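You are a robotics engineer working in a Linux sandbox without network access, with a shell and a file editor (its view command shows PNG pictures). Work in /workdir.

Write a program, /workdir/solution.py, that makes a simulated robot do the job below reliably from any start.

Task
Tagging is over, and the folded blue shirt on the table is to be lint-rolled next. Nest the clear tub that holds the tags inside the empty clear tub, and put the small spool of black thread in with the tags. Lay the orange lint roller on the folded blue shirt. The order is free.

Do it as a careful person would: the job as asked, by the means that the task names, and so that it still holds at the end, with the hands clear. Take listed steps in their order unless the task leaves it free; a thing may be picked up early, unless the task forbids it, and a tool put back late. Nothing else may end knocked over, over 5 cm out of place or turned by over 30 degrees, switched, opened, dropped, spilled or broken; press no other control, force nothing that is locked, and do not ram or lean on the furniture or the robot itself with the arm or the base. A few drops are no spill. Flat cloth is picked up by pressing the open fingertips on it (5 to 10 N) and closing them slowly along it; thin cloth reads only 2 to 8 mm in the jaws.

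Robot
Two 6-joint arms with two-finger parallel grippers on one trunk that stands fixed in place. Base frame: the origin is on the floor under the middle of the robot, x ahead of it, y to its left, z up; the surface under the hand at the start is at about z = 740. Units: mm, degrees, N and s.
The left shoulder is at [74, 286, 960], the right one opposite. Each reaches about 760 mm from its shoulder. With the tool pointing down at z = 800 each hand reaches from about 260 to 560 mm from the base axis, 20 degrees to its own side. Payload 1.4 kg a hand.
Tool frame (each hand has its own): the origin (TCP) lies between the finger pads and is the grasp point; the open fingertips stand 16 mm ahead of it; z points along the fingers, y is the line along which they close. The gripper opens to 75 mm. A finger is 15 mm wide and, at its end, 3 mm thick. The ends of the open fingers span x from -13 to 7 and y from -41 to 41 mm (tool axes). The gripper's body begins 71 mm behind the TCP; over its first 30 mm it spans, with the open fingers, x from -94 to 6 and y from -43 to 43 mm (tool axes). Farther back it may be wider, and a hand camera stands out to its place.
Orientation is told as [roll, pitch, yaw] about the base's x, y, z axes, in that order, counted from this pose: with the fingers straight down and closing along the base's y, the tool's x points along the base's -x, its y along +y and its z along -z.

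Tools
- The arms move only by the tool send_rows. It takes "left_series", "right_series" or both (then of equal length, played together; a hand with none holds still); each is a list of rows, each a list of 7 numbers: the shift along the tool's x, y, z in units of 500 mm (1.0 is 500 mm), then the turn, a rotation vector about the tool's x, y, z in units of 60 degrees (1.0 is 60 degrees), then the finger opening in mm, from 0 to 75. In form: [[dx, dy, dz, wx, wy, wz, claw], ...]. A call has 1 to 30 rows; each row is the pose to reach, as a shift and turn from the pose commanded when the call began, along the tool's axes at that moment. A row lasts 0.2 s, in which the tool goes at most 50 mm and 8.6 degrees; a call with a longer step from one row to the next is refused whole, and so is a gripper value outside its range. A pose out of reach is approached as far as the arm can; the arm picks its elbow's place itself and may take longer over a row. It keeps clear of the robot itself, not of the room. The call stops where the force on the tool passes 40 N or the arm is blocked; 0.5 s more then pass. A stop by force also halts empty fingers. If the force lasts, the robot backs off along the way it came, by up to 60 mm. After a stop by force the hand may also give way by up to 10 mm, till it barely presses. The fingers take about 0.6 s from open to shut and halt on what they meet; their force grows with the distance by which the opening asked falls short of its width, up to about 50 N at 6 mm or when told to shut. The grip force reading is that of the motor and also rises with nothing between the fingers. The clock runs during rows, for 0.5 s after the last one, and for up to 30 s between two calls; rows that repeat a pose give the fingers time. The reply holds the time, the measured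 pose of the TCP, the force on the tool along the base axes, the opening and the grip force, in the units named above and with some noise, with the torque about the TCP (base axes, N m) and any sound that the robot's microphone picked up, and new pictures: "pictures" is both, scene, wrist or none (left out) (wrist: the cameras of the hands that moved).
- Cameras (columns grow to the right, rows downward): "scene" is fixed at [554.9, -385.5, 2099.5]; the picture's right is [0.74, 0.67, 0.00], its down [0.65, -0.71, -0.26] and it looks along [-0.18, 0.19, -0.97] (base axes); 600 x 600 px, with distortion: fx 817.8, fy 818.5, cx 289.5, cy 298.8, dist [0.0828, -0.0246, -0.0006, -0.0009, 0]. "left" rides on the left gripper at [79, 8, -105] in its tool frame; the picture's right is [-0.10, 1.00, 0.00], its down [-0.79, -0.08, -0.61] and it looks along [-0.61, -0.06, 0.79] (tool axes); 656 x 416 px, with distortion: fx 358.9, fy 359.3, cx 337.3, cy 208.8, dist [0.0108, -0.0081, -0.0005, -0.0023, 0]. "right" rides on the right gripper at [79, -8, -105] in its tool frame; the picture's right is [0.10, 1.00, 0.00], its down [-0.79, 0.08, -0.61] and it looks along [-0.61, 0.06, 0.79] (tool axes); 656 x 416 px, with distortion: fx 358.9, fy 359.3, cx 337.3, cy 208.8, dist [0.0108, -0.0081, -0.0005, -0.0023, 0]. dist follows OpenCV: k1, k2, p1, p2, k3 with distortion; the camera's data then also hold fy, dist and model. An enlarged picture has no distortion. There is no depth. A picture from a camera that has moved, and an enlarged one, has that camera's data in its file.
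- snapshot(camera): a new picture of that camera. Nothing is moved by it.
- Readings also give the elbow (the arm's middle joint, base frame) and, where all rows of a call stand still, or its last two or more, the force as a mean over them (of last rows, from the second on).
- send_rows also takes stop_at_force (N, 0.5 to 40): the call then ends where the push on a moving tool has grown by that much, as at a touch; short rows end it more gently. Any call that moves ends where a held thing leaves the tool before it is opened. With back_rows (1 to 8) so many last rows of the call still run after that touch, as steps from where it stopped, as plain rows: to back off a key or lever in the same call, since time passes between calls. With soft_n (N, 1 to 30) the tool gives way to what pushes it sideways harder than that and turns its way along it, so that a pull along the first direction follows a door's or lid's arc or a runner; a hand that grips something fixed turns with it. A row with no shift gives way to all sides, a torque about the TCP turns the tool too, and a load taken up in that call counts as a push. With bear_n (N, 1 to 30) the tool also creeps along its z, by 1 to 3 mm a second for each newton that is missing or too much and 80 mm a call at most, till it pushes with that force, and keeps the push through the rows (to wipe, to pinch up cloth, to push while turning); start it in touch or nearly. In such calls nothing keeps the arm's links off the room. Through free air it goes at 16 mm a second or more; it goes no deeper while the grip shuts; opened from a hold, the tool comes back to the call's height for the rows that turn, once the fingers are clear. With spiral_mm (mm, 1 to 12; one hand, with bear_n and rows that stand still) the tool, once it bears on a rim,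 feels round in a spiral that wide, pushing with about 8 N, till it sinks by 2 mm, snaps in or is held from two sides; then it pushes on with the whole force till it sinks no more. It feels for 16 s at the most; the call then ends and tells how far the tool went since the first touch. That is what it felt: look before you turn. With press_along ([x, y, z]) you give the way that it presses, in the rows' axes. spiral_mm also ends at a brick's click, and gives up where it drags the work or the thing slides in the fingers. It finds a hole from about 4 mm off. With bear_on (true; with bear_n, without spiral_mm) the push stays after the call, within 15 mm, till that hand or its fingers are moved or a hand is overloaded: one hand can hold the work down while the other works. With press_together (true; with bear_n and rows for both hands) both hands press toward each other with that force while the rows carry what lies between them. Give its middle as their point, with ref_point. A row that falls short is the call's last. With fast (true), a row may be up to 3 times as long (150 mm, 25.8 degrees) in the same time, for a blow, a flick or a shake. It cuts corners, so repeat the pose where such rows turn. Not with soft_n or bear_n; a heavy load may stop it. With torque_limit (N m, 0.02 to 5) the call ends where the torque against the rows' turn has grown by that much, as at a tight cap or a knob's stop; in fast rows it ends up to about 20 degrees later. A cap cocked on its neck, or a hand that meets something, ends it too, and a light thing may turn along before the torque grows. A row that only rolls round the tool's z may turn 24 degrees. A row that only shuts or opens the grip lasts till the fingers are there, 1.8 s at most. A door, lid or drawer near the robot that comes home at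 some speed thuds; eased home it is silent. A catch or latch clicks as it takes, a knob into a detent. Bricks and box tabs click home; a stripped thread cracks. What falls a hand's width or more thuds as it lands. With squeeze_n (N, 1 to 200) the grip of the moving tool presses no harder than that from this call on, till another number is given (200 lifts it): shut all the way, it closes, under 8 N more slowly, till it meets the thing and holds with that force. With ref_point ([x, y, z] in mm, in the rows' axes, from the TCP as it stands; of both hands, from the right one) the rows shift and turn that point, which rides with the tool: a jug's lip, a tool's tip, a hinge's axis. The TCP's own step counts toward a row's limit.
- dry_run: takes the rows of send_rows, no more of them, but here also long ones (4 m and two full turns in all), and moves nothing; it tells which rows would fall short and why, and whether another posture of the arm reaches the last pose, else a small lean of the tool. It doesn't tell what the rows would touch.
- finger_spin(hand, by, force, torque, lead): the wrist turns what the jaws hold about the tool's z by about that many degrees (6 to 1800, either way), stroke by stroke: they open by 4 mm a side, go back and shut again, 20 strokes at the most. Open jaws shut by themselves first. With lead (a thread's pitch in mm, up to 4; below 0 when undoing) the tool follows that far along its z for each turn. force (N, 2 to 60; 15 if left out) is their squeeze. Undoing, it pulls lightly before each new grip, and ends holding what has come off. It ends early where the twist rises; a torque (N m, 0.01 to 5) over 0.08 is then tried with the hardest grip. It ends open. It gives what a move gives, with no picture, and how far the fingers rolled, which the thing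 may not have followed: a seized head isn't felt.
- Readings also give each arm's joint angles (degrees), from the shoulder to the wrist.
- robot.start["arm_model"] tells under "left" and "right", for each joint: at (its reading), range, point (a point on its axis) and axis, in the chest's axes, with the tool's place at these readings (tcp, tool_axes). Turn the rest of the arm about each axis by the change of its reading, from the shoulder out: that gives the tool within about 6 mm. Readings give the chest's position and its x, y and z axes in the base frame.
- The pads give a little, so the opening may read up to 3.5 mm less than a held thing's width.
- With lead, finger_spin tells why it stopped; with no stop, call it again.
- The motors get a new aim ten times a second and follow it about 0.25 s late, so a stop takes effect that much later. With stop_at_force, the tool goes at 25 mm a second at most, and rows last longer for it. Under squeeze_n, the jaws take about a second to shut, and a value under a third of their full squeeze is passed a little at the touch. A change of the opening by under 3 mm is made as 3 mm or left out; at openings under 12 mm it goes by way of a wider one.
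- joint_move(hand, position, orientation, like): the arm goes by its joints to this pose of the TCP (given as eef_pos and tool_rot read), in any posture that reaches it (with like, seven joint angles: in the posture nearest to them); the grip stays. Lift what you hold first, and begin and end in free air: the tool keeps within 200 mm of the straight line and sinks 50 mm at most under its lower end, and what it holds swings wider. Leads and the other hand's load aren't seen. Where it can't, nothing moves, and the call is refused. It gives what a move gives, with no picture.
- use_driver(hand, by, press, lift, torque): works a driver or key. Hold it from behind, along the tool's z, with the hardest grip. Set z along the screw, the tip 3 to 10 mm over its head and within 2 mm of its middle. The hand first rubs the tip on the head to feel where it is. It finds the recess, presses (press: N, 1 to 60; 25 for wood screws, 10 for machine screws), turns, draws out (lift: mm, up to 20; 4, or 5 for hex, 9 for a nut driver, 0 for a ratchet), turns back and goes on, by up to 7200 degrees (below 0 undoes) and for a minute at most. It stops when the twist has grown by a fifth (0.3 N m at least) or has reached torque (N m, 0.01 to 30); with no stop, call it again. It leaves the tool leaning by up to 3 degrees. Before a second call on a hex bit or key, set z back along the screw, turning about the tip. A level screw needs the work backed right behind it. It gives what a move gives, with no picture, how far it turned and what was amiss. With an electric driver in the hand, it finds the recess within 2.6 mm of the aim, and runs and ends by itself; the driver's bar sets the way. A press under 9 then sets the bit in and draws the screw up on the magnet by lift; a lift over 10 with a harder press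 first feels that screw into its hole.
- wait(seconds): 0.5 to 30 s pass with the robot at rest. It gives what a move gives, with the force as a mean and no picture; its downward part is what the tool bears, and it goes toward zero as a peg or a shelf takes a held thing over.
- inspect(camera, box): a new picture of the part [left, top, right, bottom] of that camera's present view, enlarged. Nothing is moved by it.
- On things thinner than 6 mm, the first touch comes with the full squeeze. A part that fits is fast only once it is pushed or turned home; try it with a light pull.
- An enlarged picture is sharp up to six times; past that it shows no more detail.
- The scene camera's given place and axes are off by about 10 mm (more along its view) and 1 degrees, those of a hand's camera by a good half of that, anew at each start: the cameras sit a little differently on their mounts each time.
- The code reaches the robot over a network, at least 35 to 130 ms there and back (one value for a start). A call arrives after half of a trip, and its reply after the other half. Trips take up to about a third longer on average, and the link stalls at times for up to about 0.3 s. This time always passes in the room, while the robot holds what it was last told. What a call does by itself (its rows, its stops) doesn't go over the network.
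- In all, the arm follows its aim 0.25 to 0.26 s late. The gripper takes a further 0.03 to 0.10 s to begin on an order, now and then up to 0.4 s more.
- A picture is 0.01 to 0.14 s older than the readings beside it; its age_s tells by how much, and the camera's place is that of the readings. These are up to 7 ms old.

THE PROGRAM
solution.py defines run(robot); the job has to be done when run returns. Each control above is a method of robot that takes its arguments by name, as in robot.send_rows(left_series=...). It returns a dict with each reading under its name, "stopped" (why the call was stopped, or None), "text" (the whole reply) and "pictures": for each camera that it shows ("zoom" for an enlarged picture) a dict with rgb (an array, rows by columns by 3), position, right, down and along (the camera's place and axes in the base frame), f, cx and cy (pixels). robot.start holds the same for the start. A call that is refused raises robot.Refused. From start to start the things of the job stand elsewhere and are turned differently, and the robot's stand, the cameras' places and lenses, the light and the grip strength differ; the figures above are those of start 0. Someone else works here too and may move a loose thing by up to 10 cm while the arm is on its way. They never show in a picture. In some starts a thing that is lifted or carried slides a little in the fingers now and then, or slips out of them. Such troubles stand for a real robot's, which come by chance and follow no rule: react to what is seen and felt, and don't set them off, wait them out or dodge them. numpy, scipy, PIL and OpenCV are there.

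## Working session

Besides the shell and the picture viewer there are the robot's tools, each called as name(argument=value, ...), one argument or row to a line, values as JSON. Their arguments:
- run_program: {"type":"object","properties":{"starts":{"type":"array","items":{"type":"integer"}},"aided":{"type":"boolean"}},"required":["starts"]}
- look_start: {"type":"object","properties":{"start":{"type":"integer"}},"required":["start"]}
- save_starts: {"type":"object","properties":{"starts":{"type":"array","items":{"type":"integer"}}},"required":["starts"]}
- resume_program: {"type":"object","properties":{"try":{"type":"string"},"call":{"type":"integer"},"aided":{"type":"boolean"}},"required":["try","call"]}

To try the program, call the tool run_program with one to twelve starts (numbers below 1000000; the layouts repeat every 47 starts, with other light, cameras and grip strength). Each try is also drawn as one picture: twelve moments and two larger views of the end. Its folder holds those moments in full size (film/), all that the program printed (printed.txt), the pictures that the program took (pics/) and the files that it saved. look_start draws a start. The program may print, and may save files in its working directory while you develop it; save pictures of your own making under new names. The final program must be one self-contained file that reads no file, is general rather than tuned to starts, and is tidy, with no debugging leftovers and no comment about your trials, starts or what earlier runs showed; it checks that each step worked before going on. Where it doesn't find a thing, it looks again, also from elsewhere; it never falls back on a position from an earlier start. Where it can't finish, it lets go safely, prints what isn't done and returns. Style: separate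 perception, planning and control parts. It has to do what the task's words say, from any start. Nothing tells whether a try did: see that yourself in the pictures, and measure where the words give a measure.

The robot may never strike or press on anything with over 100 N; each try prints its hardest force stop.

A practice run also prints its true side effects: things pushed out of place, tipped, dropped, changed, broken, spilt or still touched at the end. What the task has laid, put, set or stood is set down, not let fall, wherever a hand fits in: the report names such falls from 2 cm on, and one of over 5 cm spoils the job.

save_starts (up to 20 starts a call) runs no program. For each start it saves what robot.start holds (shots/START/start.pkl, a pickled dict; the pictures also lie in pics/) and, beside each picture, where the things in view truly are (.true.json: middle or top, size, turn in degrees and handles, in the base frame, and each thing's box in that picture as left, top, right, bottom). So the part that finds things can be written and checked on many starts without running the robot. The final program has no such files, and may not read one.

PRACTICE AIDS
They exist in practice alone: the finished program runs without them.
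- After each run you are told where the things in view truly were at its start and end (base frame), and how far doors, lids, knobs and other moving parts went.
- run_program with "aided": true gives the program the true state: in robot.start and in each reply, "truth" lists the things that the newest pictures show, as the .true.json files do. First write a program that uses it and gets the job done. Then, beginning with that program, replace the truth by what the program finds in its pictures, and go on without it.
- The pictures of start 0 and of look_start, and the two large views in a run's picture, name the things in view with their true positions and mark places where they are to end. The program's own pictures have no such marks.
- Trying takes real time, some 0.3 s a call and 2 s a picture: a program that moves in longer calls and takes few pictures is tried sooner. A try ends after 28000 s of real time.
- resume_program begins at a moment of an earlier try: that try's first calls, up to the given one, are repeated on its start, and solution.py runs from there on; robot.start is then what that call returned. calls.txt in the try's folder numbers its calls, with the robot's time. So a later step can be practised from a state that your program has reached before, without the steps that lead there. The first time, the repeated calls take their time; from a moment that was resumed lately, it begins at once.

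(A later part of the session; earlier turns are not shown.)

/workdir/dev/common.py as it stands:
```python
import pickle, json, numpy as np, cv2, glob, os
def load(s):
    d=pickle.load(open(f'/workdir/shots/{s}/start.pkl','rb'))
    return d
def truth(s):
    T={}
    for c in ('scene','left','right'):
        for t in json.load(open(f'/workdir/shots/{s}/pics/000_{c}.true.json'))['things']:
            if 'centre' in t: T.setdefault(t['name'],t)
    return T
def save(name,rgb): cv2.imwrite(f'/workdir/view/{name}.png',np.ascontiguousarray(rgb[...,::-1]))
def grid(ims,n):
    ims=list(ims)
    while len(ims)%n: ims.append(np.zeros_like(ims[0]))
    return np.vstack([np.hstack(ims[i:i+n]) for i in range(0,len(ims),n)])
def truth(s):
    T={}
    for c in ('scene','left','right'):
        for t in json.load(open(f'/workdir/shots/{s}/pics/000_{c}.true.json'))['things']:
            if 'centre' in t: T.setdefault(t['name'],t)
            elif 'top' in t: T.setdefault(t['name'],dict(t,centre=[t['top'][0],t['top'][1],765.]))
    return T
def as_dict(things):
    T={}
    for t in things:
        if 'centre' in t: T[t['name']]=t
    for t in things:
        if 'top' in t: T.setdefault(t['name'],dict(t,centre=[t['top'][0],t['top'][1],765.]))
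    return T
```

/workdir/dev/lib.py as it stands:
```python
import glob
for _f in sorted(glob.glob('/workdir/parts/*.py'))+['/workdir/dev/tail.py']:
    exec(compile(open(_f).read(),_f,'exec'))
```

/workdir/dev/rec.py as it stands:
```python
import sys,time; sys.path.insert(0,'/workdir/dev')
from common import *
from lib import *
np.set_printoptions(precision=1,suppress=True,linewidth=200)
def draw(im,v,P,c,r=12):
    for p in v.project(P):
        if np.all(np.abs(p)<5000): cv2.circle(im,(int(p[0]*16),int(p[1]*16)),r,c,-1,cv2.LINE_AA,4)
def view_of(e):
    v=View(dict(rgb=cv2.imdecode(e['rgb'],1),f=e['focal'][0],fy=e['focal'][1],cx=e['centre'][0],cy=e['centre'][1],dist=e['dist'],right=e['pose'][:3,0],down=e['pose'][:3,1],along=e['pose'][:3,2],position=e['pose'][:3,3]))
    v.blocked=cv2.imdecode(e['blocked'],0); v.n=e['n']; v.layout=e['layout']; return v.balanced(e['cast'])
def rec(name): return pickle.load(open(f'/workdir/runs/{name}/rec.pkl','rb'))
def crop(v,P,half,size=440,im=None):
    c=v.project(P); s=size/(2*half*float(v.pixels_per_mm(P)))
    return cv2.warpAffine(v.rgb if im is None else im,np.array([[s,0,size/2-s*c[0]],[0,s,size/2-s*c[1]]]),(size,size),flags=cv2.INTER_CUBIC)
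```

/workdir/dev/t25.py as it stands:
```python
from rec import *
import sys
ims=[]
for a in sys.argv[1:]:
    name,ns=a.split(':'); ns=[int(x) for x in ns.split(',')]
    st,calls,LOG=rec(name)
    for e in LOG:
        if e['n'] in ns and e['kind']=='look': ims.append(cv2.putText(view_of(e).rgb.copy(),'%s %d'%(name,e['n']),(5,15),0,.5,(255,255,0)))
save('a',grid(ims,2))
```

```bash
cd /workdir; cat parts/30_things.py
```

```text
# ======================================================================================
# Perception: the things of the job
# ======================================================================================

def cylinder_edges(radius, low, high, eye, spacing, pale_inside=True, rims="outline"):
    """The outline of a cylinder about z as seen from `eye`, or its side lines with the rims that face the eye."""
    sign = 1.0 if pale_inside else -1.0
    bearing, spread = np.arctan2(eye[1], eye[0]), np.arccos(min(radius / max(np.hypot(*eye[:2]), 1e-6), 1.0))
    parts = []
    for angle in (bearing - spread, bearing + spread) if spread > 0 and high - low > 2 * spacing else ():
        outward = np.array([np.cos(angle), np.sin(angle), 0.0])
        parts.append(line_edges(radius * outward + np.outer([low + 1, high - 1], UP), -sign * outward, spacing))
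    angles = np.linspace(0, 2 * np.pi, int(2 * np.pi * radius / spacing), endpoint=False)
    outward = np.stack([np.cos(angles), np.sin(angles), 0 * angles], axis=1)
    side_shows = np.abs(wrap(angles - bearing)) < spread
    for z, facing in ((low, -1.0), (high, 1.0)):
        cap_shows = facing * (eye[2] - z) > 0
        keep = {"outline": side_shows != cap_shows, "facing": side_shows, "none": side_shows & False}[rims]
        inward = np.where(side_shows[:, None], -facing * UP, -outward)
        parts.append(Edges((radius * outward + z * UP)[keep], np.cross(UP, outward)[keep], sign * inward[keep]))
    return Edges.join(parts)


def eye_in(pose, view):
    return transform(inverse(pose), view.pose[:3, 3])


def match_shape(layers, kernels, grid, half_size, yaws, count, spacing):
    """The places and turns at which kernels, given as functions of (x, y), best match the rendered layers."""
    cells = int(half_size / grid.step)
    x, y = np.meshgrid(*[np.arange(-cells, cells + 1) * grid.step] * 2)
    best, best_yaw = np.full(layers[0].shape, -np.inf, np.float32), np.zeros(layers[0].shape)
    for yaw in yaws:
        along, across = x * np.cos(yaw) + y * np.sin(yaw), y * np.cos(yaw) - x * np.sin(yaw)
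        score = sum(cv2.filter2D(layer, -1, kernel(along, across).astype(np.float32), borderType=cv2.BORDER_CONSTANT)
                    for layer, kernel in zip(layers, kernels))
        best_yaw[score > best] = yaw
        best = np.maximum(best, score)
    found = []
    for _ in range(count):
        _, score, _, cell = cv2.minMaxLoc(best)
        found.append((*grid.place(cell), best_yaw[cell[::-1]]))
        cv2.circle(best, cell, int(spacing / grid.step), -1e9, -1)
    return found


def contrast(bright, dark):
    return bright / bright.sum() - dark / dark.sum()


def rounded_distance(x, y, half_x, half_y, radius):
    dx, dy = np.abs(x) - half_x + radius, np.abs(y) - half_y + radius
    return np.hypot(np.maximum(dx, 0), np.maximum(dy, 0)) + np.minimum(np.maximum(dx, dy), 0) - radius


def level_layer(view, image, grid, z, low, high):
    """The image on the level z, scaled so that `low` to `high` becomes 0 to 1."""
    scale = view.focal[0] / (view.pose[2, 3] - z)
    layer, seen = grid.render(view, blur(image, 0.35 * grid.step * scale), z)
    return (np.clip((layer - low) / (high - low), 0.0, 1.0) * seen).astype(np.float32)


def settle(view, image, shape, pose, shifts, turns, blur_mm, cap):
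    """The pose near the given one whose edges the image bears out best."""
    edges = shape(pose)
    skip = max(1, len(edges.points) // 110)
    poses = poses_around(pose, shifts, turns)
    blur_px = max(1.0, blur_mm * float(view.pixels_per_mm(pose[:3, 3])))
    return poses[np.argmax(edge_evidence(view, image, edges.part(np.s_[::skip]), poses, blur_px, cap))]


def level_shifts(half, step):
    return lattice((half, step), (half, step), (0, 1))


def yaw_turns(half_degrees, step_degrees):
    return rad(lattice((0, 1), (0, 1), (half_degrees, step_degrees)))


class Tub:
    """Origin under the middle of the base; x across, y along the tub. Rings: half x, half y, corner radius, z."""

    FLANGE_OUT, FLANGE_IN = (62.5, 89.5, 30.9, 51.0), (58.1, 85.2, 26.2, 49.5)
    LEDGE_OUT, LEDGE_IN = (59.7, 86.8, 28.2, 36.6), (54.1, 81.2, 22.3, 35.0)
    BASE = (45.5, 72.5, 14.0, 1.0)
    HEIGHT, NESTED_RISE, TAGS_Z = 51.0, 16.0, 8.0
    EDGES = Edges.join([ring_edges(ring, 71, pale_inside) for ring, pale_inside in
                        ((FLANGE_OUT, True), (FLANGE_IN, False), (LEDGE_OUT, True), (LEDGE_IN, False))])

    @staticmethod
    def shape(_):
        return Tub.EDGES

    @staticmethod
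    def sight(eye, points):
        """For rays from the eye through the points: the layers of plastic on each, and whether it may meet the tags."""
        slope_x, slope_y = ((points[..., axis] - eye[..., axis]) / (points[..., 2] - eye[..., 2]) for axis in (0, 1))

        def inside(ring, z):
            x, y = eye[..., 0] + slope_x * (z - eye[..., 2]), eye[..., 1] + slope_y * (z - eye[..., 2])
            return 0.5 - 0.5 * np.tanh(rounded_distance(x, y, *ring[:3]) / 1.1)

        rings = (Tub.FLANGE_OUT, Tub.FLANGE_IN, Tub.LEDGE_OUT, Tub.LEDGE_IN, Tub.BASE)
        flange, mouth, ledge, throat, base = (inside(ring, ring[3]) for ring in rings)
        layers = flange - mouth + ledge - throat + 0.3 * np.maximum(np.maximum(mouth, throat), base)
        return layers, np.maximum(base, inside(Tub.BASE, 24.0)) > 0.15

    @staticmethod
    def cuts(count):
        """Rows of points across the rim, from inside to outside."""
        rim, outward = rounded_outline(*Tub.FLANGE_OUT, count)
        return rim[:, None] + np.arange(-24.0, 20.1, 1.2)[:, None] * outward[:, None]

    @staticmethod
    def rim_agreement(view, image, poses, cuts, sights, lag):
        """How each cut across the rim of a tub at each pose bears out the sights along it, and whether it counts.

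        What is compared is the change of whiteness over `lag` samples; a cut counts if it shows against the wood.
        """
        layers, tags = zip(*sights)
        pixels = view.project(placed(poses, cuts.reshape(-1, 3))).reshape(len(poses), *cuts.shape[:2], 2)
        usable, whiteness = view.sees(pixels) & (sum(tags) == 0), sample(image, pixels)
        seen, expected = ((values[..., lag:] - values[..., :-lag]) * (usable[..., lag:] & usable[..., :-lag])
                          for values in (whiteness, 1 - 0.5 ** sum(layers)))
        power = np.sum(expected ** 2, axis=-1)
        agreement = np.sum(seen * expected, axis=-1) / np.sqrt((np.sum(seen ** 2, axis=-1) + 0.02) * (power + 0.01))
        return agreement, (power > 0.3) & (whiteness[..., -1] < WOOD_WHITENESS)

    @staticmethod
    def best_match(poses, agreement, counts):
        best = np.argmax(np.sum(np.maximum(agreement, 0.0) ** 2, axis=1))
        return Fit(poses[best], agreement[best, counts[best]].sum() / max(counts[best].sum(), 12), counts[best].mean())

    @staticmethod
    def match(view, pose, span, rises=(0.0,)):
        """The level pose near the given one at which tubs, stacked at these rises, best explain the picture."""
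        image, cuts, fit = blur(view.whiteness(), 0.7), Tub.cuts(48), Fit(pose)
        for shifts, turns, lag in ((level_shifts(span, 2.5), yaw_turns(2, 2), 4),
                                   (level_shifts(3.0, 1.0), yaw_turns(3, 1), 3),
                                   (level_shifts(1.0, 0.5), yaw_turns(0.5, 0.5), 3)):
            poses, eye = poses_around(fit.pose, shifts, turns), eye_in(fit.pose, view)
            sights = [Tub.sight(eye - rise * UP, cuts - rise * UP) for rise in rises]
            fit = Tub.best_match(poses, *Tub.rim_agreement(view, image, poses, cuts, sights, lag))
        return fit

    @staticmethod
    def fit_pair(view, upper, lower, span):
        """Fits two tubs at once: one near `upper` that may lie at any slant, and one on the table near `lower`."""
        image, rim = blur(view.whiteness(), 0.7), flat_pose(0.0, 0.0, 0.0, Tub.HEIGHT)

        def varied(pose, steps):
            poses = np.tile(pose @ rim, (len(steps), 1, 1))
            poses[:, :3, :3] = turn(steps[:, 3:]) @ pose[:3, :3]
            poses[:, :3, 3] += steps[:, :3]
            return poses @ inverse(rim)

        def agreements(steps, cuts, lag):
            pair = varied(upper, steps[:6].T), varied(lower, (ON_TABLE @ steps[6:]).T)
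            frames = [np.linalg.inv(poses) for poses in pair]
            for poses in pair:
                sights = [Tub.sight(placed(frame, view.pose[None, :3, 3])[:, None].astype(np.float32),
                                    placed(frame @ poses, cuts.reshape(-1, 3)).reshape(-1, *cuts.shape).astype(np.float32))
                          for frame in frames]
                yield (poses, *Tub.rim_agreement(view, image, poses, cuts, sights, lag))

        def misfit(steps):
            return -sum(np.sum(np.maximum(part, 0.0) ** 2, axis=1) for _, part, _ in agreements(steps, Tub.cuts(24), 4))

        spans = span * np.array([1.0, 1.0, 0.8, *rad([0.8, 0.8, 0.55]), 0.45, 0.45, rad(0.3)])
        best = min((differential_evolution(misfit, np.stack([-spans, spans], axis=1), maxiter=120, tol=0.002, seed=seed,
                                           mutation=(0.4, 0.9), recombination=0.9, polish=False, updating="deferred",
                                           vectorized=True) for seed in range(3)), key=lambda result: result.fun)
        return [Tub.best_match(*parts) for parts in agreements(best.x[:, None], Tub.cuts(48), 3)]

    @staticmethod
    def is_askew(pose):
        return tilt_of(pose) > rad(0.1)

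    @staticmethod
    def fit_held(view, pose, tool):
        """Fits a tub that hangs in the fingers, where it may have swung about the pinch and slid a little."""
        image, pinch = view.blueness(), drawn_back(tool, -10.0)
        in_pinch = inverse(pinch) @ pose
        edges = Tub.EDGES.moved(in_pinch)
        poses = pinch @ np.array([make_pose(turn(swing)) for swing in rad(lattice((27, 1.5), (18, 1.5), (0, 1)))])
        best = poses[np.argmax(edge_evidence(view, image, edges.part(np.s_[::2]), poses, 2.5, 0.12))]
        freedom = np.kron(np.eye(2), tool[:3, :3]) * [0.15, 0.1, 0.15, 0.5, 0.5, 0.15]
        fit = fit_edges(view, blur(image, 0.7), lambda _: edges, best, freedom)
        return Fit(fit.pose @ in_pinch, fit.share, fit.in_view)

    @staticmethod
    def fit(view, pose, span):
        """Fits a tub that stands on the table or, if the pose is that high, in the other tub."""
        return Tub.match(view, pose, span, (0.0, -Tub.NESTED_RISE) if pose[2, 3] > TABLE_Z + 8.0 else (0.0,))

    @staticmethod
    def seeming_height(view, pose):
        """The height at which a single tub near this pose stands by its size in the picture, or None."""
        rough = Tub.match(view, pose, 12.0)
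        if rough.share < 0.5 or rough.in_view < 0.35:
            return None
        sight = view.pose[:3, 3] - raised(rough.pose, Tub.HEIGHT)[:3, 3]
        fits = [Tub.match(view, shifted(rough.pose, rise * sight / sight[2]), 2.5) for rise in np.arange(-48, 49, 6.0)]
        best = max(fits, key=lambda fit: fit.share)
        exact = fit_edges(view, blur(view.whiteness(), 0.7), Tub.shape, best.pose, UPRIGHT, (2.0, 1.5, 1.5))
        note("height", best.pose[:3, 3], best.share, best.in_view, exact.pose[2, 3], exact.share)
        return exact.pose[2, 3] if best.share > 0.88 else None

    @staticmethod
    def places(view, grid):
        """The likeliest poses of tubs on the table."""
        def band(outer, inner):
            def kernel(x, y):
                off = np.abs(rounded_distance(x, y, *((np.array(outer) + inner)[:3] / 2)))
                return contrast(np.exp(-(off / 2.5) ** 2), np.exp(-(off / 8.0) ** 2))
            return kernel

        layers = [level_layer(view, view.whiteness(), grid, TABLE_Z + z, -0.75, -0.15) for z in (50.0, 36.0)]
        kernels = [band(Tub.FLANGE_OUT, Tub.FLANGE_IN), band(Tub.LEDGE_OUT, Tub.LEDGE_IN)]
        return [flat_pose(*place) for place in match_shape(layers, kernels, grid, 115, rad(np.arange(0, 180, 4.0)), 5, 60)]

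    @staticmethod
    def dark_share(view, pose):
        """How much of the tub's floor is covered by black tags."""
        pixels = view.project(transform(pose, lattice((36, 2), (62, 2), (0, 1)) + Tub.TAGS_Z * UP))
        colours = sample(view.log_rgb, pixels)[view.sees(pixels)]
        return float(np.mean((colours[:, 0] < 4.45) & (colours[:, 2] - colours[:, 0] > -0.2))) if len(colours) else 0.0

    @staticmethod
    def body():
        return np.vstack([rounded_outline(*ring, 36)[0] for ring in (Tub.FLANGE_OUT, Tub.LEDGE_OUT, Tub.BASE)])


class Spool:
    """Origin in its middle; z along its axis."""

    RADIUS, HALF, FLANGE, THREAD, HOLE = 14.0, 21.3, 2.2, 12.2, 3.4

    @staticmethod
    def standing(x, y, floor=TABLE_Z):
        return flat_pose(x, y, 0.0, floor + Spool.HALF)

    @staticmethod
    def lying(x, y, yaw, floor=TABLE_Z):
        return flat_pose(x, y, yaw, floor + Spool.RADIUS) @ make_pose(turn([0.0, np.pi / 2, 0.0]))

    @staticmethod
    def stands(pose):
        return abs(pose[2, 2]) > 0.7

    @staticmethod
    def edges(view, pose):
        eye, inner = eye_in(pose, view), Spool.HALF - Spool.FLANGE
        parts = [cylinder_edges(Spool.RADIUS, low, high, eye, 1.8)
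                 for low, high in ((inner, Spool.HALF), (-Spool.HALF, -inner))]
        parts.append(cylinder_edges(Spool.THREAD, -inner, inner, eye, 2.5, False, "none"))
        if abs(unit(eye)[2]) > 0.5:
            parts.append(ring_edges((Spool.HOLE,) * 3 + (np.sign(eye[2]) * Spool.HALF,), 14, False))
        edges = Edges.join(parts)
        sight = edges.points[:, None] + np.arange(1.0, 60.0, 0.7)[:, None] * unit(eye - edges.points)[:, None]
        radial, axial = np.hypot(sight[..., 0], sight[..., 1]), np.abs(sight[..., 2])
        solid = (axial < Spool.HALF - 0.1) & (radial < np.where(axial > inner, Spool.RADIUS - 0.1, Spool.THREAD - 0.3))
        shows = ~solid.any(axis=1)
        return edges.part(shows)

    @staticmethod
    def fit(view, pose, span):
        def shape(at):
            return Spool.edges(view, at)

        image = view.paleness()
        turns = yaw_turns(0, 1) if Spool.stands(pose) else yaw_turns(12, 4)
        pose = settle(view, image, shape, pose, level_shifts(span, 1.0), turns, 0.8, 0.4)
        return fit_edges(view, blur(image, 0.7), shape, pose, ON_TABLE, (2.0, 1.5, 1.5, 1.0), 0.12)

    @staticmethod
    def search(view, grid):
        def top(x, y):
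            r = np.hypot(x, y)
            return contrast((r > 5) & (r < 12.5), (r > 15.5) & (r < 20)) + 0.5 * contrast((r > 5) & (r < 8), r < 3)

        def thread(x, y):
            return contrast((np.abs(x) < 17) & (np.abs(y) < 10), rounded_distance(x, y, 28, 22, 6) < 0)

        def flanges(x, y):
            return contrast((np.abs(np.abs(x) - 21) < 3) & (np.abs(y) < 12), rounded_distance(x, y, 30, 22, 6) < 0)

        pale = level_layer(view, view.paleness(), grid, TABLE_Z + 2 * Spool.HALF, 4.0, 5.3)
        poses = [Spool.standing(x, y) for x, y, _ in match_shape([pale], [top], grid, 22, [0.0], 8, 25)]
        layers = [level_layer(view, image, grid, TABLE_Z + Spool.RADIUS, *span)
                  for image, span in ((view.redness(), (4.7, 4.0)), (view.paleness(), (4.5, 5.2)))]
        places = match_shape(layers, [thread, flanges], grid, 38, rad(np.arange(0, 180, 15.0)), 6, 30)
        poses += [Spool.lying(*place) for place in places]
        return [Spool.fit(view, pose, 6.0) for pose in poses]

    @staticmethod
    def body():
        return np.vstack([rounded_outline(*[Spool.RADIUS] * 3, z, 10)[0] for z in (-Spool.HALF, 0.0, Spool.HALF)])


class Roller:
    """As it lies: origin on the table under the middle of the roll; x toward the handle."""

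    RADIUS, HALF_ROLL, MIDDLE = 23.5, 51.5, 85.0
    ARCH = np.array([[0, 23.5], [71, 35.0], [84, 37.0], [100, 36.0], [120, 32.0], [140, 25.0], [160, 16.5], [185, 7.0]])
    HANDLE = np.array([[84, 14.5], [90, 12.4], [98, 11.9], [118, 13.2], [146, 14.8], [172, 13.0], [186, 9.5], [192, 4]])
    FORK = np.array([[0, 56.5], [21, 56.5], [34, 55.5], [42, 53.5], [49, 50.5], [55, 46], [60, 40], [68, 25], [71, 8]])
    FEET = np.array([[0.0, -HALF_ROLL, 0.0], [0.0, HALF_ROLL, 0.0], [185.0, 0.0, 0.0]])
    ROLL = make_pose(turn([np.pi / 2, 0.0, 0.0]), (0.0, 0.0, RADIUS))

    @staticmethod
    def on_axis(x, y):
        return np.stack(np.broadcast_arrays(x, y, np.interp(x, *Roller.ARCH.T)), axis=-1)

    @staticmethod
    def roll_edges(view, pose):
        eye = eye_in(pose @ Roller.ROLL, view)
        edges = cylinder_edges(Roller.RADIUS, -Roller.HALF_ROLL, Roller.HALF_ROLL, eye, 2.0, rims="facing")
        return edges.moved(Roller.ROLL)

    @staticmethod
    def handle_edges():
        return Edges.join([line_edges(Roller.on_axis(Roller.HANDLE[:, 0], side * Roller.HANDLE[:, 1]),
                                      [0.0, -side, 0.0], 2.0) for side in (-1, 1)])

    @staticmethod
    def handle_evidence(view, pose):
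        """How clearly a handle's outline shows where this pose would have it."""
        edges, scale = Roller.handle_edges(), float(view.pixels_per_mm(pose[:3, 3]))
        pixels, normals = project_edges(view, edges, pose)
        colours = sample(blur(view.log_rgb, 0.5 * scale), pixels[:, None] + normals[:, None] * scale * np.arange(-4, 4.1)[:, None])
        step = np.linalg.norm(colours[:, 2:] - colours[:, :-2], axis=-1).max(axis=1)
        visible = view.sees(pixels)
        return float(np.minimum(step[visible], 0.3).mean()) if visible.mean() > 0.3 else 0.08

    @staticmethod
    def fit(view, pose, span):
        def shape(at):
            return Roller.roll_edges(view, at)

        image = view.paleness()
        pose = settle(view, image, shape, pose, level_shifts(span, 1.5), yaw_turns(6, 2), 1.2, 0.3)
        return fit_edges(view, blur(image, 0.7), shape, pose, ON_TABLE, (3.0, 2.5, 2.0, 1.5), 0.08)

    @staticmethod
    def search(view, grid):
        def roll(x, y):
            return contrast((np.abs(x) < 20) & (np.abs(y) < 48), rounded_distance(x, y, 36, 62, 8) < 0)

        pale = level_layer(view, view.paleness(), grid, TABLE_Z + Roller.RADIUS + 6, 4.6, 5.3)
        fits = []
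        for place in match_shape([pale], [roll], grid, 72, rad(np.arange(0, 180, 7.5)), 5, 40):
            fit = Roller.fit(view, flat_pose(*place), 9.0)
            fit.pose = max((fit.pose, fit.pose @ flat_pose(0, 0, np.pi, 0)), key=lambda at: Roller.handle_evidence(view, at))
            fits.append(fit)
        return fits

    @staticmethod
    def body():
        roll = np.vstack([rounded_outline(*[Roller.RADIUS] * 3, z, 10)[0] for z in np.linspace(-59, 59, 7)])
        frame = [Roller.on_axis(line[:, 0], side * line[:, 1]) + lift * UP
                 for line in (Roller.HANDLE, Roller.FORK) for side in (-1, 1) for lift in (0.0, 10.0)]
        return np.vstack([transform(Roller.ROLL, roll)] + frame)


class Platform:
    """The dark slab that bears the robot's arms, in the base frame. It overhangs the table just higher than a tub."""

    MIDDLE, HALF, BOTTOM, TOP = np.array([41.5, 0.0]), np.array([120.5, 433.0]), 795.0, 860.0

    @staticmethod
    def edges(view, base):
        eye, parts = eye_in(base, view), []
        corners = Platform.MIDDLE + Platform.HALF * [[1, -1], [1, 1], [-1, 1], [-1, -1]]
        for start, end in zip(corners, np.roll(corners, -1, axis=0)):
            outward = np.cross(unit([*(end - start), 0.0]), UP)
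            z = Platform.BOTTOM if (eye[:2] - start) @ outward[:2] > 0 else Platform.TOP
            parts.append(line_edges(np.array([[*start, z], [*end, z]]), outward, 6.0))
        return Edges.join(parts)

    @staticmethod
    def search(view):
        """The robot's base frame as the slab's outline shows it, or None."""
        def shape(at):
            return Platform.edges(view, at)

        def ends(at):
            edges = shape(at)
            return edges.part(np.abs(edges.paler[:, 1]) > 0.5)

        image = blur(view.lightness(), 0.7)
        base = settle(view, image, shape, np.eye(4), lattice((66, 2), (0, 1), (0, 1)), yaw_turns(3, 0.25), 2.0, 0.3)
        base = settle(view, image, ends, base, lattice((0, 1), (70, 1), (0, 1)), yaw_turns(0, 1), 2.0, 0.3)
        fit = fit_edges(view, image, shape, base, ON_TABLE, (4.0, 3.0, 2.0, 2.0), 0.1)
        ends_found = find_edges(view, image, ends(fit.pose), fit.pose, 5.0, 0.1)[-1].sum()
        note("platform", fit.pose[:2, 3], np.degrees(yaw_of(fit.pose)), fit.share, fit.in_view, ends_found)
        return fit.pose if fit.share > 0.3 and ends_found > 12 else None


@dataclass
class Shirt:
    outline: np.ndarray
    whole: bool

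    TOP = TABLE_Z + 4.0

    def depth_of(self, points):
        """How far inside the outline each point lies."""
        outline = self.outline.astype(np.float32)
        return np.array([cv2.pointPolygonTest(outline, (float(x), float(y)), True) for x, y in points[:, :2]])

    def middle(self):
        moments = cv2.moments(self.outline.astype(np.float32))
        return np.array([moments["m10"], moments["m01"]]) / moments["m00"]

    @staticmethod
    def search(view, grid):
        """The large blue patch with dark trim that has the most table round it."""
        layers, seen = grid.render(view, np.dstack([blur(view.log_rgb, 1.5), wood_mask(view).astype(np.float32)]), Shirt.TOP)
        white, green = layers[..., 2] - layers[..., 0], layers[..., 1] - layers[..., 0]
        blue = (seen & (white > 0.11) & (green < 0.24)).astype(np.uint8)
        blue = cv2.morphologyEx(cv2.morphologyEx(blue, cv2.MORPH_OPEN, disc(2)), cv2.MORPH_CLOSE, disc(14 / grid.step))
        best, best_wood = None, 0.3
        for contour in cv2.findContours(blue, cv2.RETR_EXTERNAL, cv2.CHAIN_APPROX_SIMPLE)[0]:
            hull = cv2.convexHull(contour)
            if not 25000 < cv2.contourArea(hull) * grid.step ** 2 < 80000:
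                continue
            patch = cv2.fillConvexPoly(np.zeros_like(blue), hull, 1)
            around = cv2.dilate(patch, disc(16 / grid.step)) > patch
            wood = float(np.mean(layers[..., 3][around & seen] > 0.5))
            if wood > best_wood and np.mean(white[patch > 0] > 0.38) > 0.04:
                best, best_wood = Shirt(grid.place(hull[:, 0]), bool(seen[around].mean() > 0.9)), wood
        return best
```

```bash
cd /workdir; awk '{n=substr($1,2)+0} n>=80 && n<=150' runs/011_start10/log.txt | cut -c1-220; cd dev; python3 t25.py 011_start10:$(grep ' look ' ../runs/011_start10/log.txt | awk '{n=substr($1,2)+0} n>=100 && n<=140 {printf "%s%d", s, n; s=","}')
```

```text
@81 look left 0.85 [-4.4 -3.1 -1.2] 0.74 4
@81 confirm roller [0.6 -1.4 0.0] 0.18 0.98 0.80
@81 handle 0.26
@84 look left 0.74 [1.5 3.2 -0.3] 0.42 5
@84 confirm roller [-0.5 0.0 0.0] 0.14 0.96 1.00
@84 handle 0.29
@86   move [-0.0 0.1 0.0] 0.22
@87   move [1.0 0.6 0.5] 0.07
@88 gap 8.6 (-1.90 0.90 1.20)
@89 gap 8.6 (5.6 -2.40 -2.60)
@90 look left 0.53 [0.1 0.8 -2.0] 0.52 5
@91 gap 8.6 (-6.5 5.9 -0.20)
@92   move [-1.5 2.4 -4.3] 0.90
@93   move [-0.6 1.1 -1.3] 0.43
@94 down [-1.8 1.5 -4.6] 8.6 (-1.10 0.90 2.30)
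@107 tubs (((empty tub tag tub) [554.0 241.5] 0.89 1.00))
@107 pair [555.3 242.8 755.8] 1.66 0.96 1.00 [553.3 240.9] 0.96 1.00
@107 spool (([555.1 240.0 785.1] True 0.79) ([536.7 205.9 777.4] False 0.44) ([596.8 272.9 778.8] False 0.42))
@107 roller ([502.3 -169.3] 0.90 0.29)
@107 layout {empty tub: [555.2 247.7 740.0], tag tub: [557.2 249.6 755.8], spool: [556.9 246.8 785.1], roller: [502.5 -162.3 740.0], shirt: ([457.2 -388.4] True)} (True True False)
@107 plan roller right Move False 0.64 26.0 tilt 24.0 [586.7 -128.8 767.4] [377.3 -417.5 744.0] (799.0 800.0 800.0 800.0 800.0)
@109 look right 0.79 [2.8 1.6 8.9] 2.70 4
@109 confirm roller [-16.0 -5.6 0.0] 6.0 0.00 0.00
@109 handle 0.26
@112 look right 0.67 [-9.4 -7.2 -12.3] 2.11 5
@112 confirm roller [0.5 0.3 0.0] 0.06 0.93 0.50
@112 handle 0.30
@114   move [8.7 1.1 11.2] 2.28
@115   move [8.7 2.0 10.5] 2.37
@116   move [8.9 2.0 10.5] 2.37
@117   move [19.6 6.7 32.9] 5.8
@118   move [23.8 5.6 32.5] 6.3
@119   move [24.0 7.2 31.9] 6.4
@120 gap 0.00 (-4.5 -1.20 2.50)
@124 TROUBLE the roller isn't in the fingers
@133 tubs (((empty tub tag tub) [554.0 241.5] 0.89 1.00))
@133 pair [555.2 242.7 755.8] 1.38 0.96 1.00 [553.4 240.9] 0.96 1.00
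@133 spool (([555.0 240.0 785.2] True 0.83) ([597.1 272.7 778.6] False 0.44) ([508.2 190.1 784.5] True 0.42))
@133 roller ([542.0 -145.4] 0.90 0.29)
@133 layout {empty tub: [555.2 247.7 740.0], tag tub: [557.0 249.5 755.8], spool: [556.9 246.8 785.2], roller: [542.3 -138.5 740.0], shirt: ([457.2 -388.4] True)} (True True False)
@133 plan roller right Move False 5.6 5.0 tilt 24.0 [554.6 -79.3 780.6] [377.4 -417.5 744.0] (813.0 813.0 813.0 813.0 813.0 813.0)
@135 look right 0.77 [0.2 5.3 0.6] 0.16 5
@135 confirm roller [0.7 2.1 0.0] 0.01 0.98 0.48
@135 handle 0.26
@138 look right 0.73 [-0.6 -3.2 -1.2] 0.37 5
@138 confirm roller [0.6 -0.3 0.0] 0.23 0.82 0.85
@138 handle 0.23
@140   move [-2.6 -0.5 -0.6] 0.54
@141   move [0.7 0.4 0.4] 0.16
@142 gap 6.3 (-5.2 -1.60 0.90)
@143 gap 6.3 (5.7 2.90 -3.0)
@144 look right 0.71 [-2.1 -1.9 -1.9] 0.16 5
@145 gap 6.3 (4.1 -1.00 -2.30)
@146   move [-2.0 -0.3 -1.7] 0.31
@147   move [-1.4 1.3 -0.6] 0.58
@148 down [-3.3 0.1 -4.9] 6.3 (-0.20 -0.10 0.60)
```

View /workdir/view/a.png

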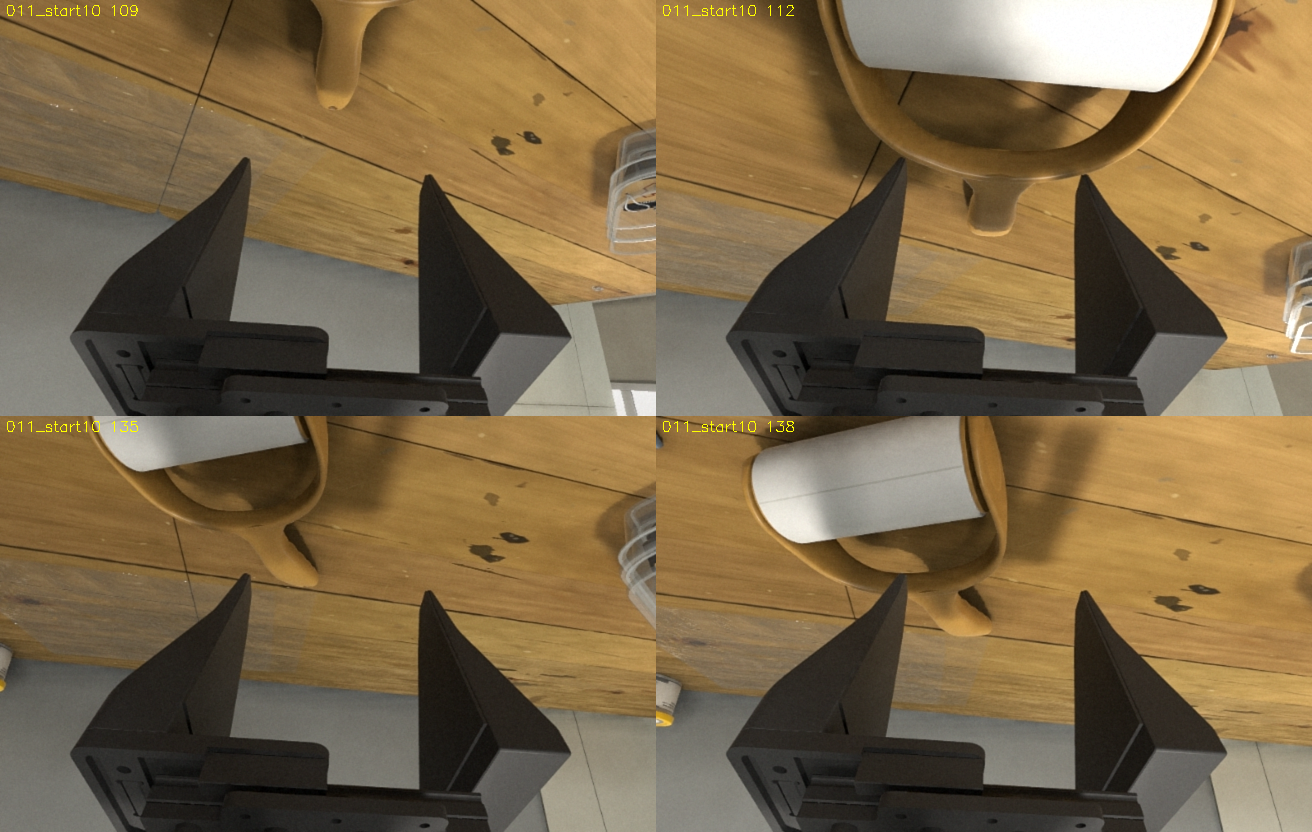

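```bash
cd /workdir/dev; cat rec.py; python3 - <<'E'
from rec import *
st,calls,LOG=rec('011_start10')
for i in range(107,124):
    n,k,r=calls[i]
    print(i+1,n,{a:(len(b) if 'series' in a else b) for a,b in k.items() if a not in('like',)}, r.get('stopped'), r.get('right_eef_pos'), r.get('right_tool_rot'), r.get('right_ft_force'), r.get('right_finger_gap'), r.get('right_joint angles'))
print(calls[116][2]['text'])
E
```

```text
import sys,time; sys.path.insert(0,'/workdir/dev')
from common import *
from lib import *
np.set_printoptions(precision=1,suppress=True,linewidth=200)
def draw(im,v,P,c,r=12):
    for p in v.project(P):
        if np.all(np.abs(p)<5000): cv2.circle(im,(int(p[0]*16),int(p[1]*16)),r,c,-1,cv2.LINE_AA,4)
def view_of(e):
    v=View(dict(rgb=cv2.imdecode(e['rgb'],1),f=e['focal'][0],fy=e['focal'][1],cx=e['centre'][0],cy=e['centre'][1],dist=e['dist'],right=e['pose'][:3,0],down=e['pose'][:3,1],along=e['pose'][:3,2],position=e['pose'][:3,3]))
    v.blocked=cv2.imdecode(e['blocked'],0); v.n=e['n']; v.layout=e['layout']; return v.balanced(e['cast'])
def rec(name): return pickle.load(open(f'/workdir/runs/{name}/rec.pkl','rb'))
def crop(v,P,half,size=440,im=None):
    c=v.project(P); s=size/(2*half*float(v.pixels_per_mm(P)))
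    return cv2.warpAffine(v.rgb if im is None else im,np.array([[s,0,size/2-s*c[0]],[0,s,size/2-s*c[1]]]),(size,size),flags=cv2.INTER_CUBIC)
108 joint_move {'hand': 'right', 'position': [563.7696776948537, -142.47771379271657, 864.1787578169166], 'orientation': [1.4077733351651693, -19.347408561954392, 23.09846949814208]} None [565.7, -139.3, 873.1] [1.3, -20.3, 23.3] [-4.7, -1.5, 1.0] 75.0 [17.0, 55.4, 0.0, 47.4, 57.1, 86.6, -5.9]
109 snapshot {'camera': 'right'} None None None None None None
110 dry_run {'right_series': 19} None None None None None None
111 send_rows {'right_series': 4} None [556.4, -146.8, 798.3] [2.3, -16.4, 22.2] [-0.1, 0.4, 1.9] 75.0 [16.3, 59.7, 0.0, 55.9, 48.3, 86.0, -5.6]
112 snapshot {'camera': 'right'} None None None None None None
113 send_rows {'right_series': 1} None [556.3, -147.4, 794.7] [2.5, -16.4, 22.0] [6.4, 2.6, 1.0] 50.9 [16.3, 60.0, 0.0, 56.3, 47.7, 85.9, -5.6]
114 send_rows {'right_series': 3} None [589.9, -130.4, 790.6] [1.4, -21.2, 22.7] [0.6, 0.3, 3.2] 50.9 [17.1, 66.1, 0.0, 45.9, 47.0, 86.6, -5.2]
115 send_rows {'right_series': 2} None [589.8, -129.6, 789.9] [1.4, -21.3, 23.1] [-1.9, -0.5, 6.1] 50.9 [17.2, 66.2, 0.0, 45.9, 46.9, 86.5, -5.5]
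116 send_rows {'right_series': 2} None [590.0, -129.6, 789.9] [1.4, -21.3, 23.0] [-6.3, -2.5, 5.3] 50.9 [17.2, 66.3, 0.0, 45.7, 47.0, 86.4, -5.5]
117 send_rows {'right_series': 4} None [610.0, -120.7, 787.9] [1.3, -24.8, 23.3] [-1.5, -0.9, 8.7] 50.9 [17.4, 69.8, 0.0, 39.9, 45.7, 86.2, -5.4]
118 send_rows {'right_series': 5} None [614.2, -121.8, 787.3] [1.0, -25.2, 22.7] [1.1, 0.5, 8.0] 50.9 [17.3, 70.7, 0.0, 38.5, 45.8, 86.7, -5.0]
119 send_rows {'right_series': 5} None [614.3, -120.3, 786.7] [0.7, -25.3, 23.7] [-1.0, 0.2, 7.9] 50.9 [17.5, 70.8, 0.0, 38.4, 45.7, 86.6, -5.6]
120 send_rows {'right_series': 1, 'squeeze_n': 200.0} None [590.2, -126.8, 751.0] [1.7, -19.3, 23.3] [-4.5, -1.2, 2.5] 0.0 [17.5, 73.0, 0.0, 41.0, 46.9, 86.4, -5.5]
121 send_rows {'right_series': 1} None [586.8, -121.8, 752.7] [2.9, -19.0, 23.1] [0.4, 0.4, 2.3] 50.0 [17.7, 73.0, 0.0, 40.7, 47.8, 85.4, -5.1]
122 send_rows {'right_series': 5} None [565.2, -132.9, 804.9] [3.2, -19.0, 22.9] [1.9, 0.7, -1.6] 49.8 [17.2, 60.0, 0.0, 54.1, 47.2, 84.9, -5.5]
123 send_rows {'right_series': 4} None [567.8, -131.5, 863.0] [2.7, -18.4, 23.5] [0.1, -0.1, -0.1] 74.9 [17.4, 60.8, 0.0, 39.3, 61.8, 85.4, -5.8]
124 joint_move {'hand': 'right', 'position': [160.0, -570.0, 990.0], 'orientation': [0.0, 0.0, -70.00000000000001]} None [160.6, -569.0, 983.6] [-0.1, 0.9, -70.1] [0.1, 2.2, -4.0] 74.9 [-69.6, 13.8, 0.0, 88.4, 78.7, 90.1, 0.6]
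time: 164.0
left_eef_pos: [160.0, 571.7, 988.2]
left_tool_rot: [0.4, 0.2, 70.1]
left_ft_force: [1.1, 2.4, -0.6]
left_ft_torque: [0.05, 0.02, 0.07]
left_finger_gap: 75.0
left_grip_force: 0.0
left_joint angles: [-69.6, 13.7, 0.0, 87.3, 79.2, 90.4, 0.5]
left_elbow: [89.0, 377.9, 1216.0]
right_eef_pos: [610.0, -120.7, 787.9]
right_tool_rot: [1.3, -24.8, 23.3]
right_ft_force: [-1.5, -0.9, 8.7]
right_ft_torque: [-0.22, -0.18, 0.01]
right_finger_gap: 50.9
right_grip_force: 0.1
right_joint angles: [17.4, 69.8, 0.0, 39.9, 45.7, 86.2, -5.4]
right_elbow: [316.1, -220.0, 1051.0]
right joints allow a turn about the tool's z of: [120.0, -110.0]
chest position: [-0.1, -0.1, 960.1]
chest axes: [[1.0, 0.0, 0.0002], [0.0, 1.0, 0.0], [-0.0002, 0.0, 1.0]]
```

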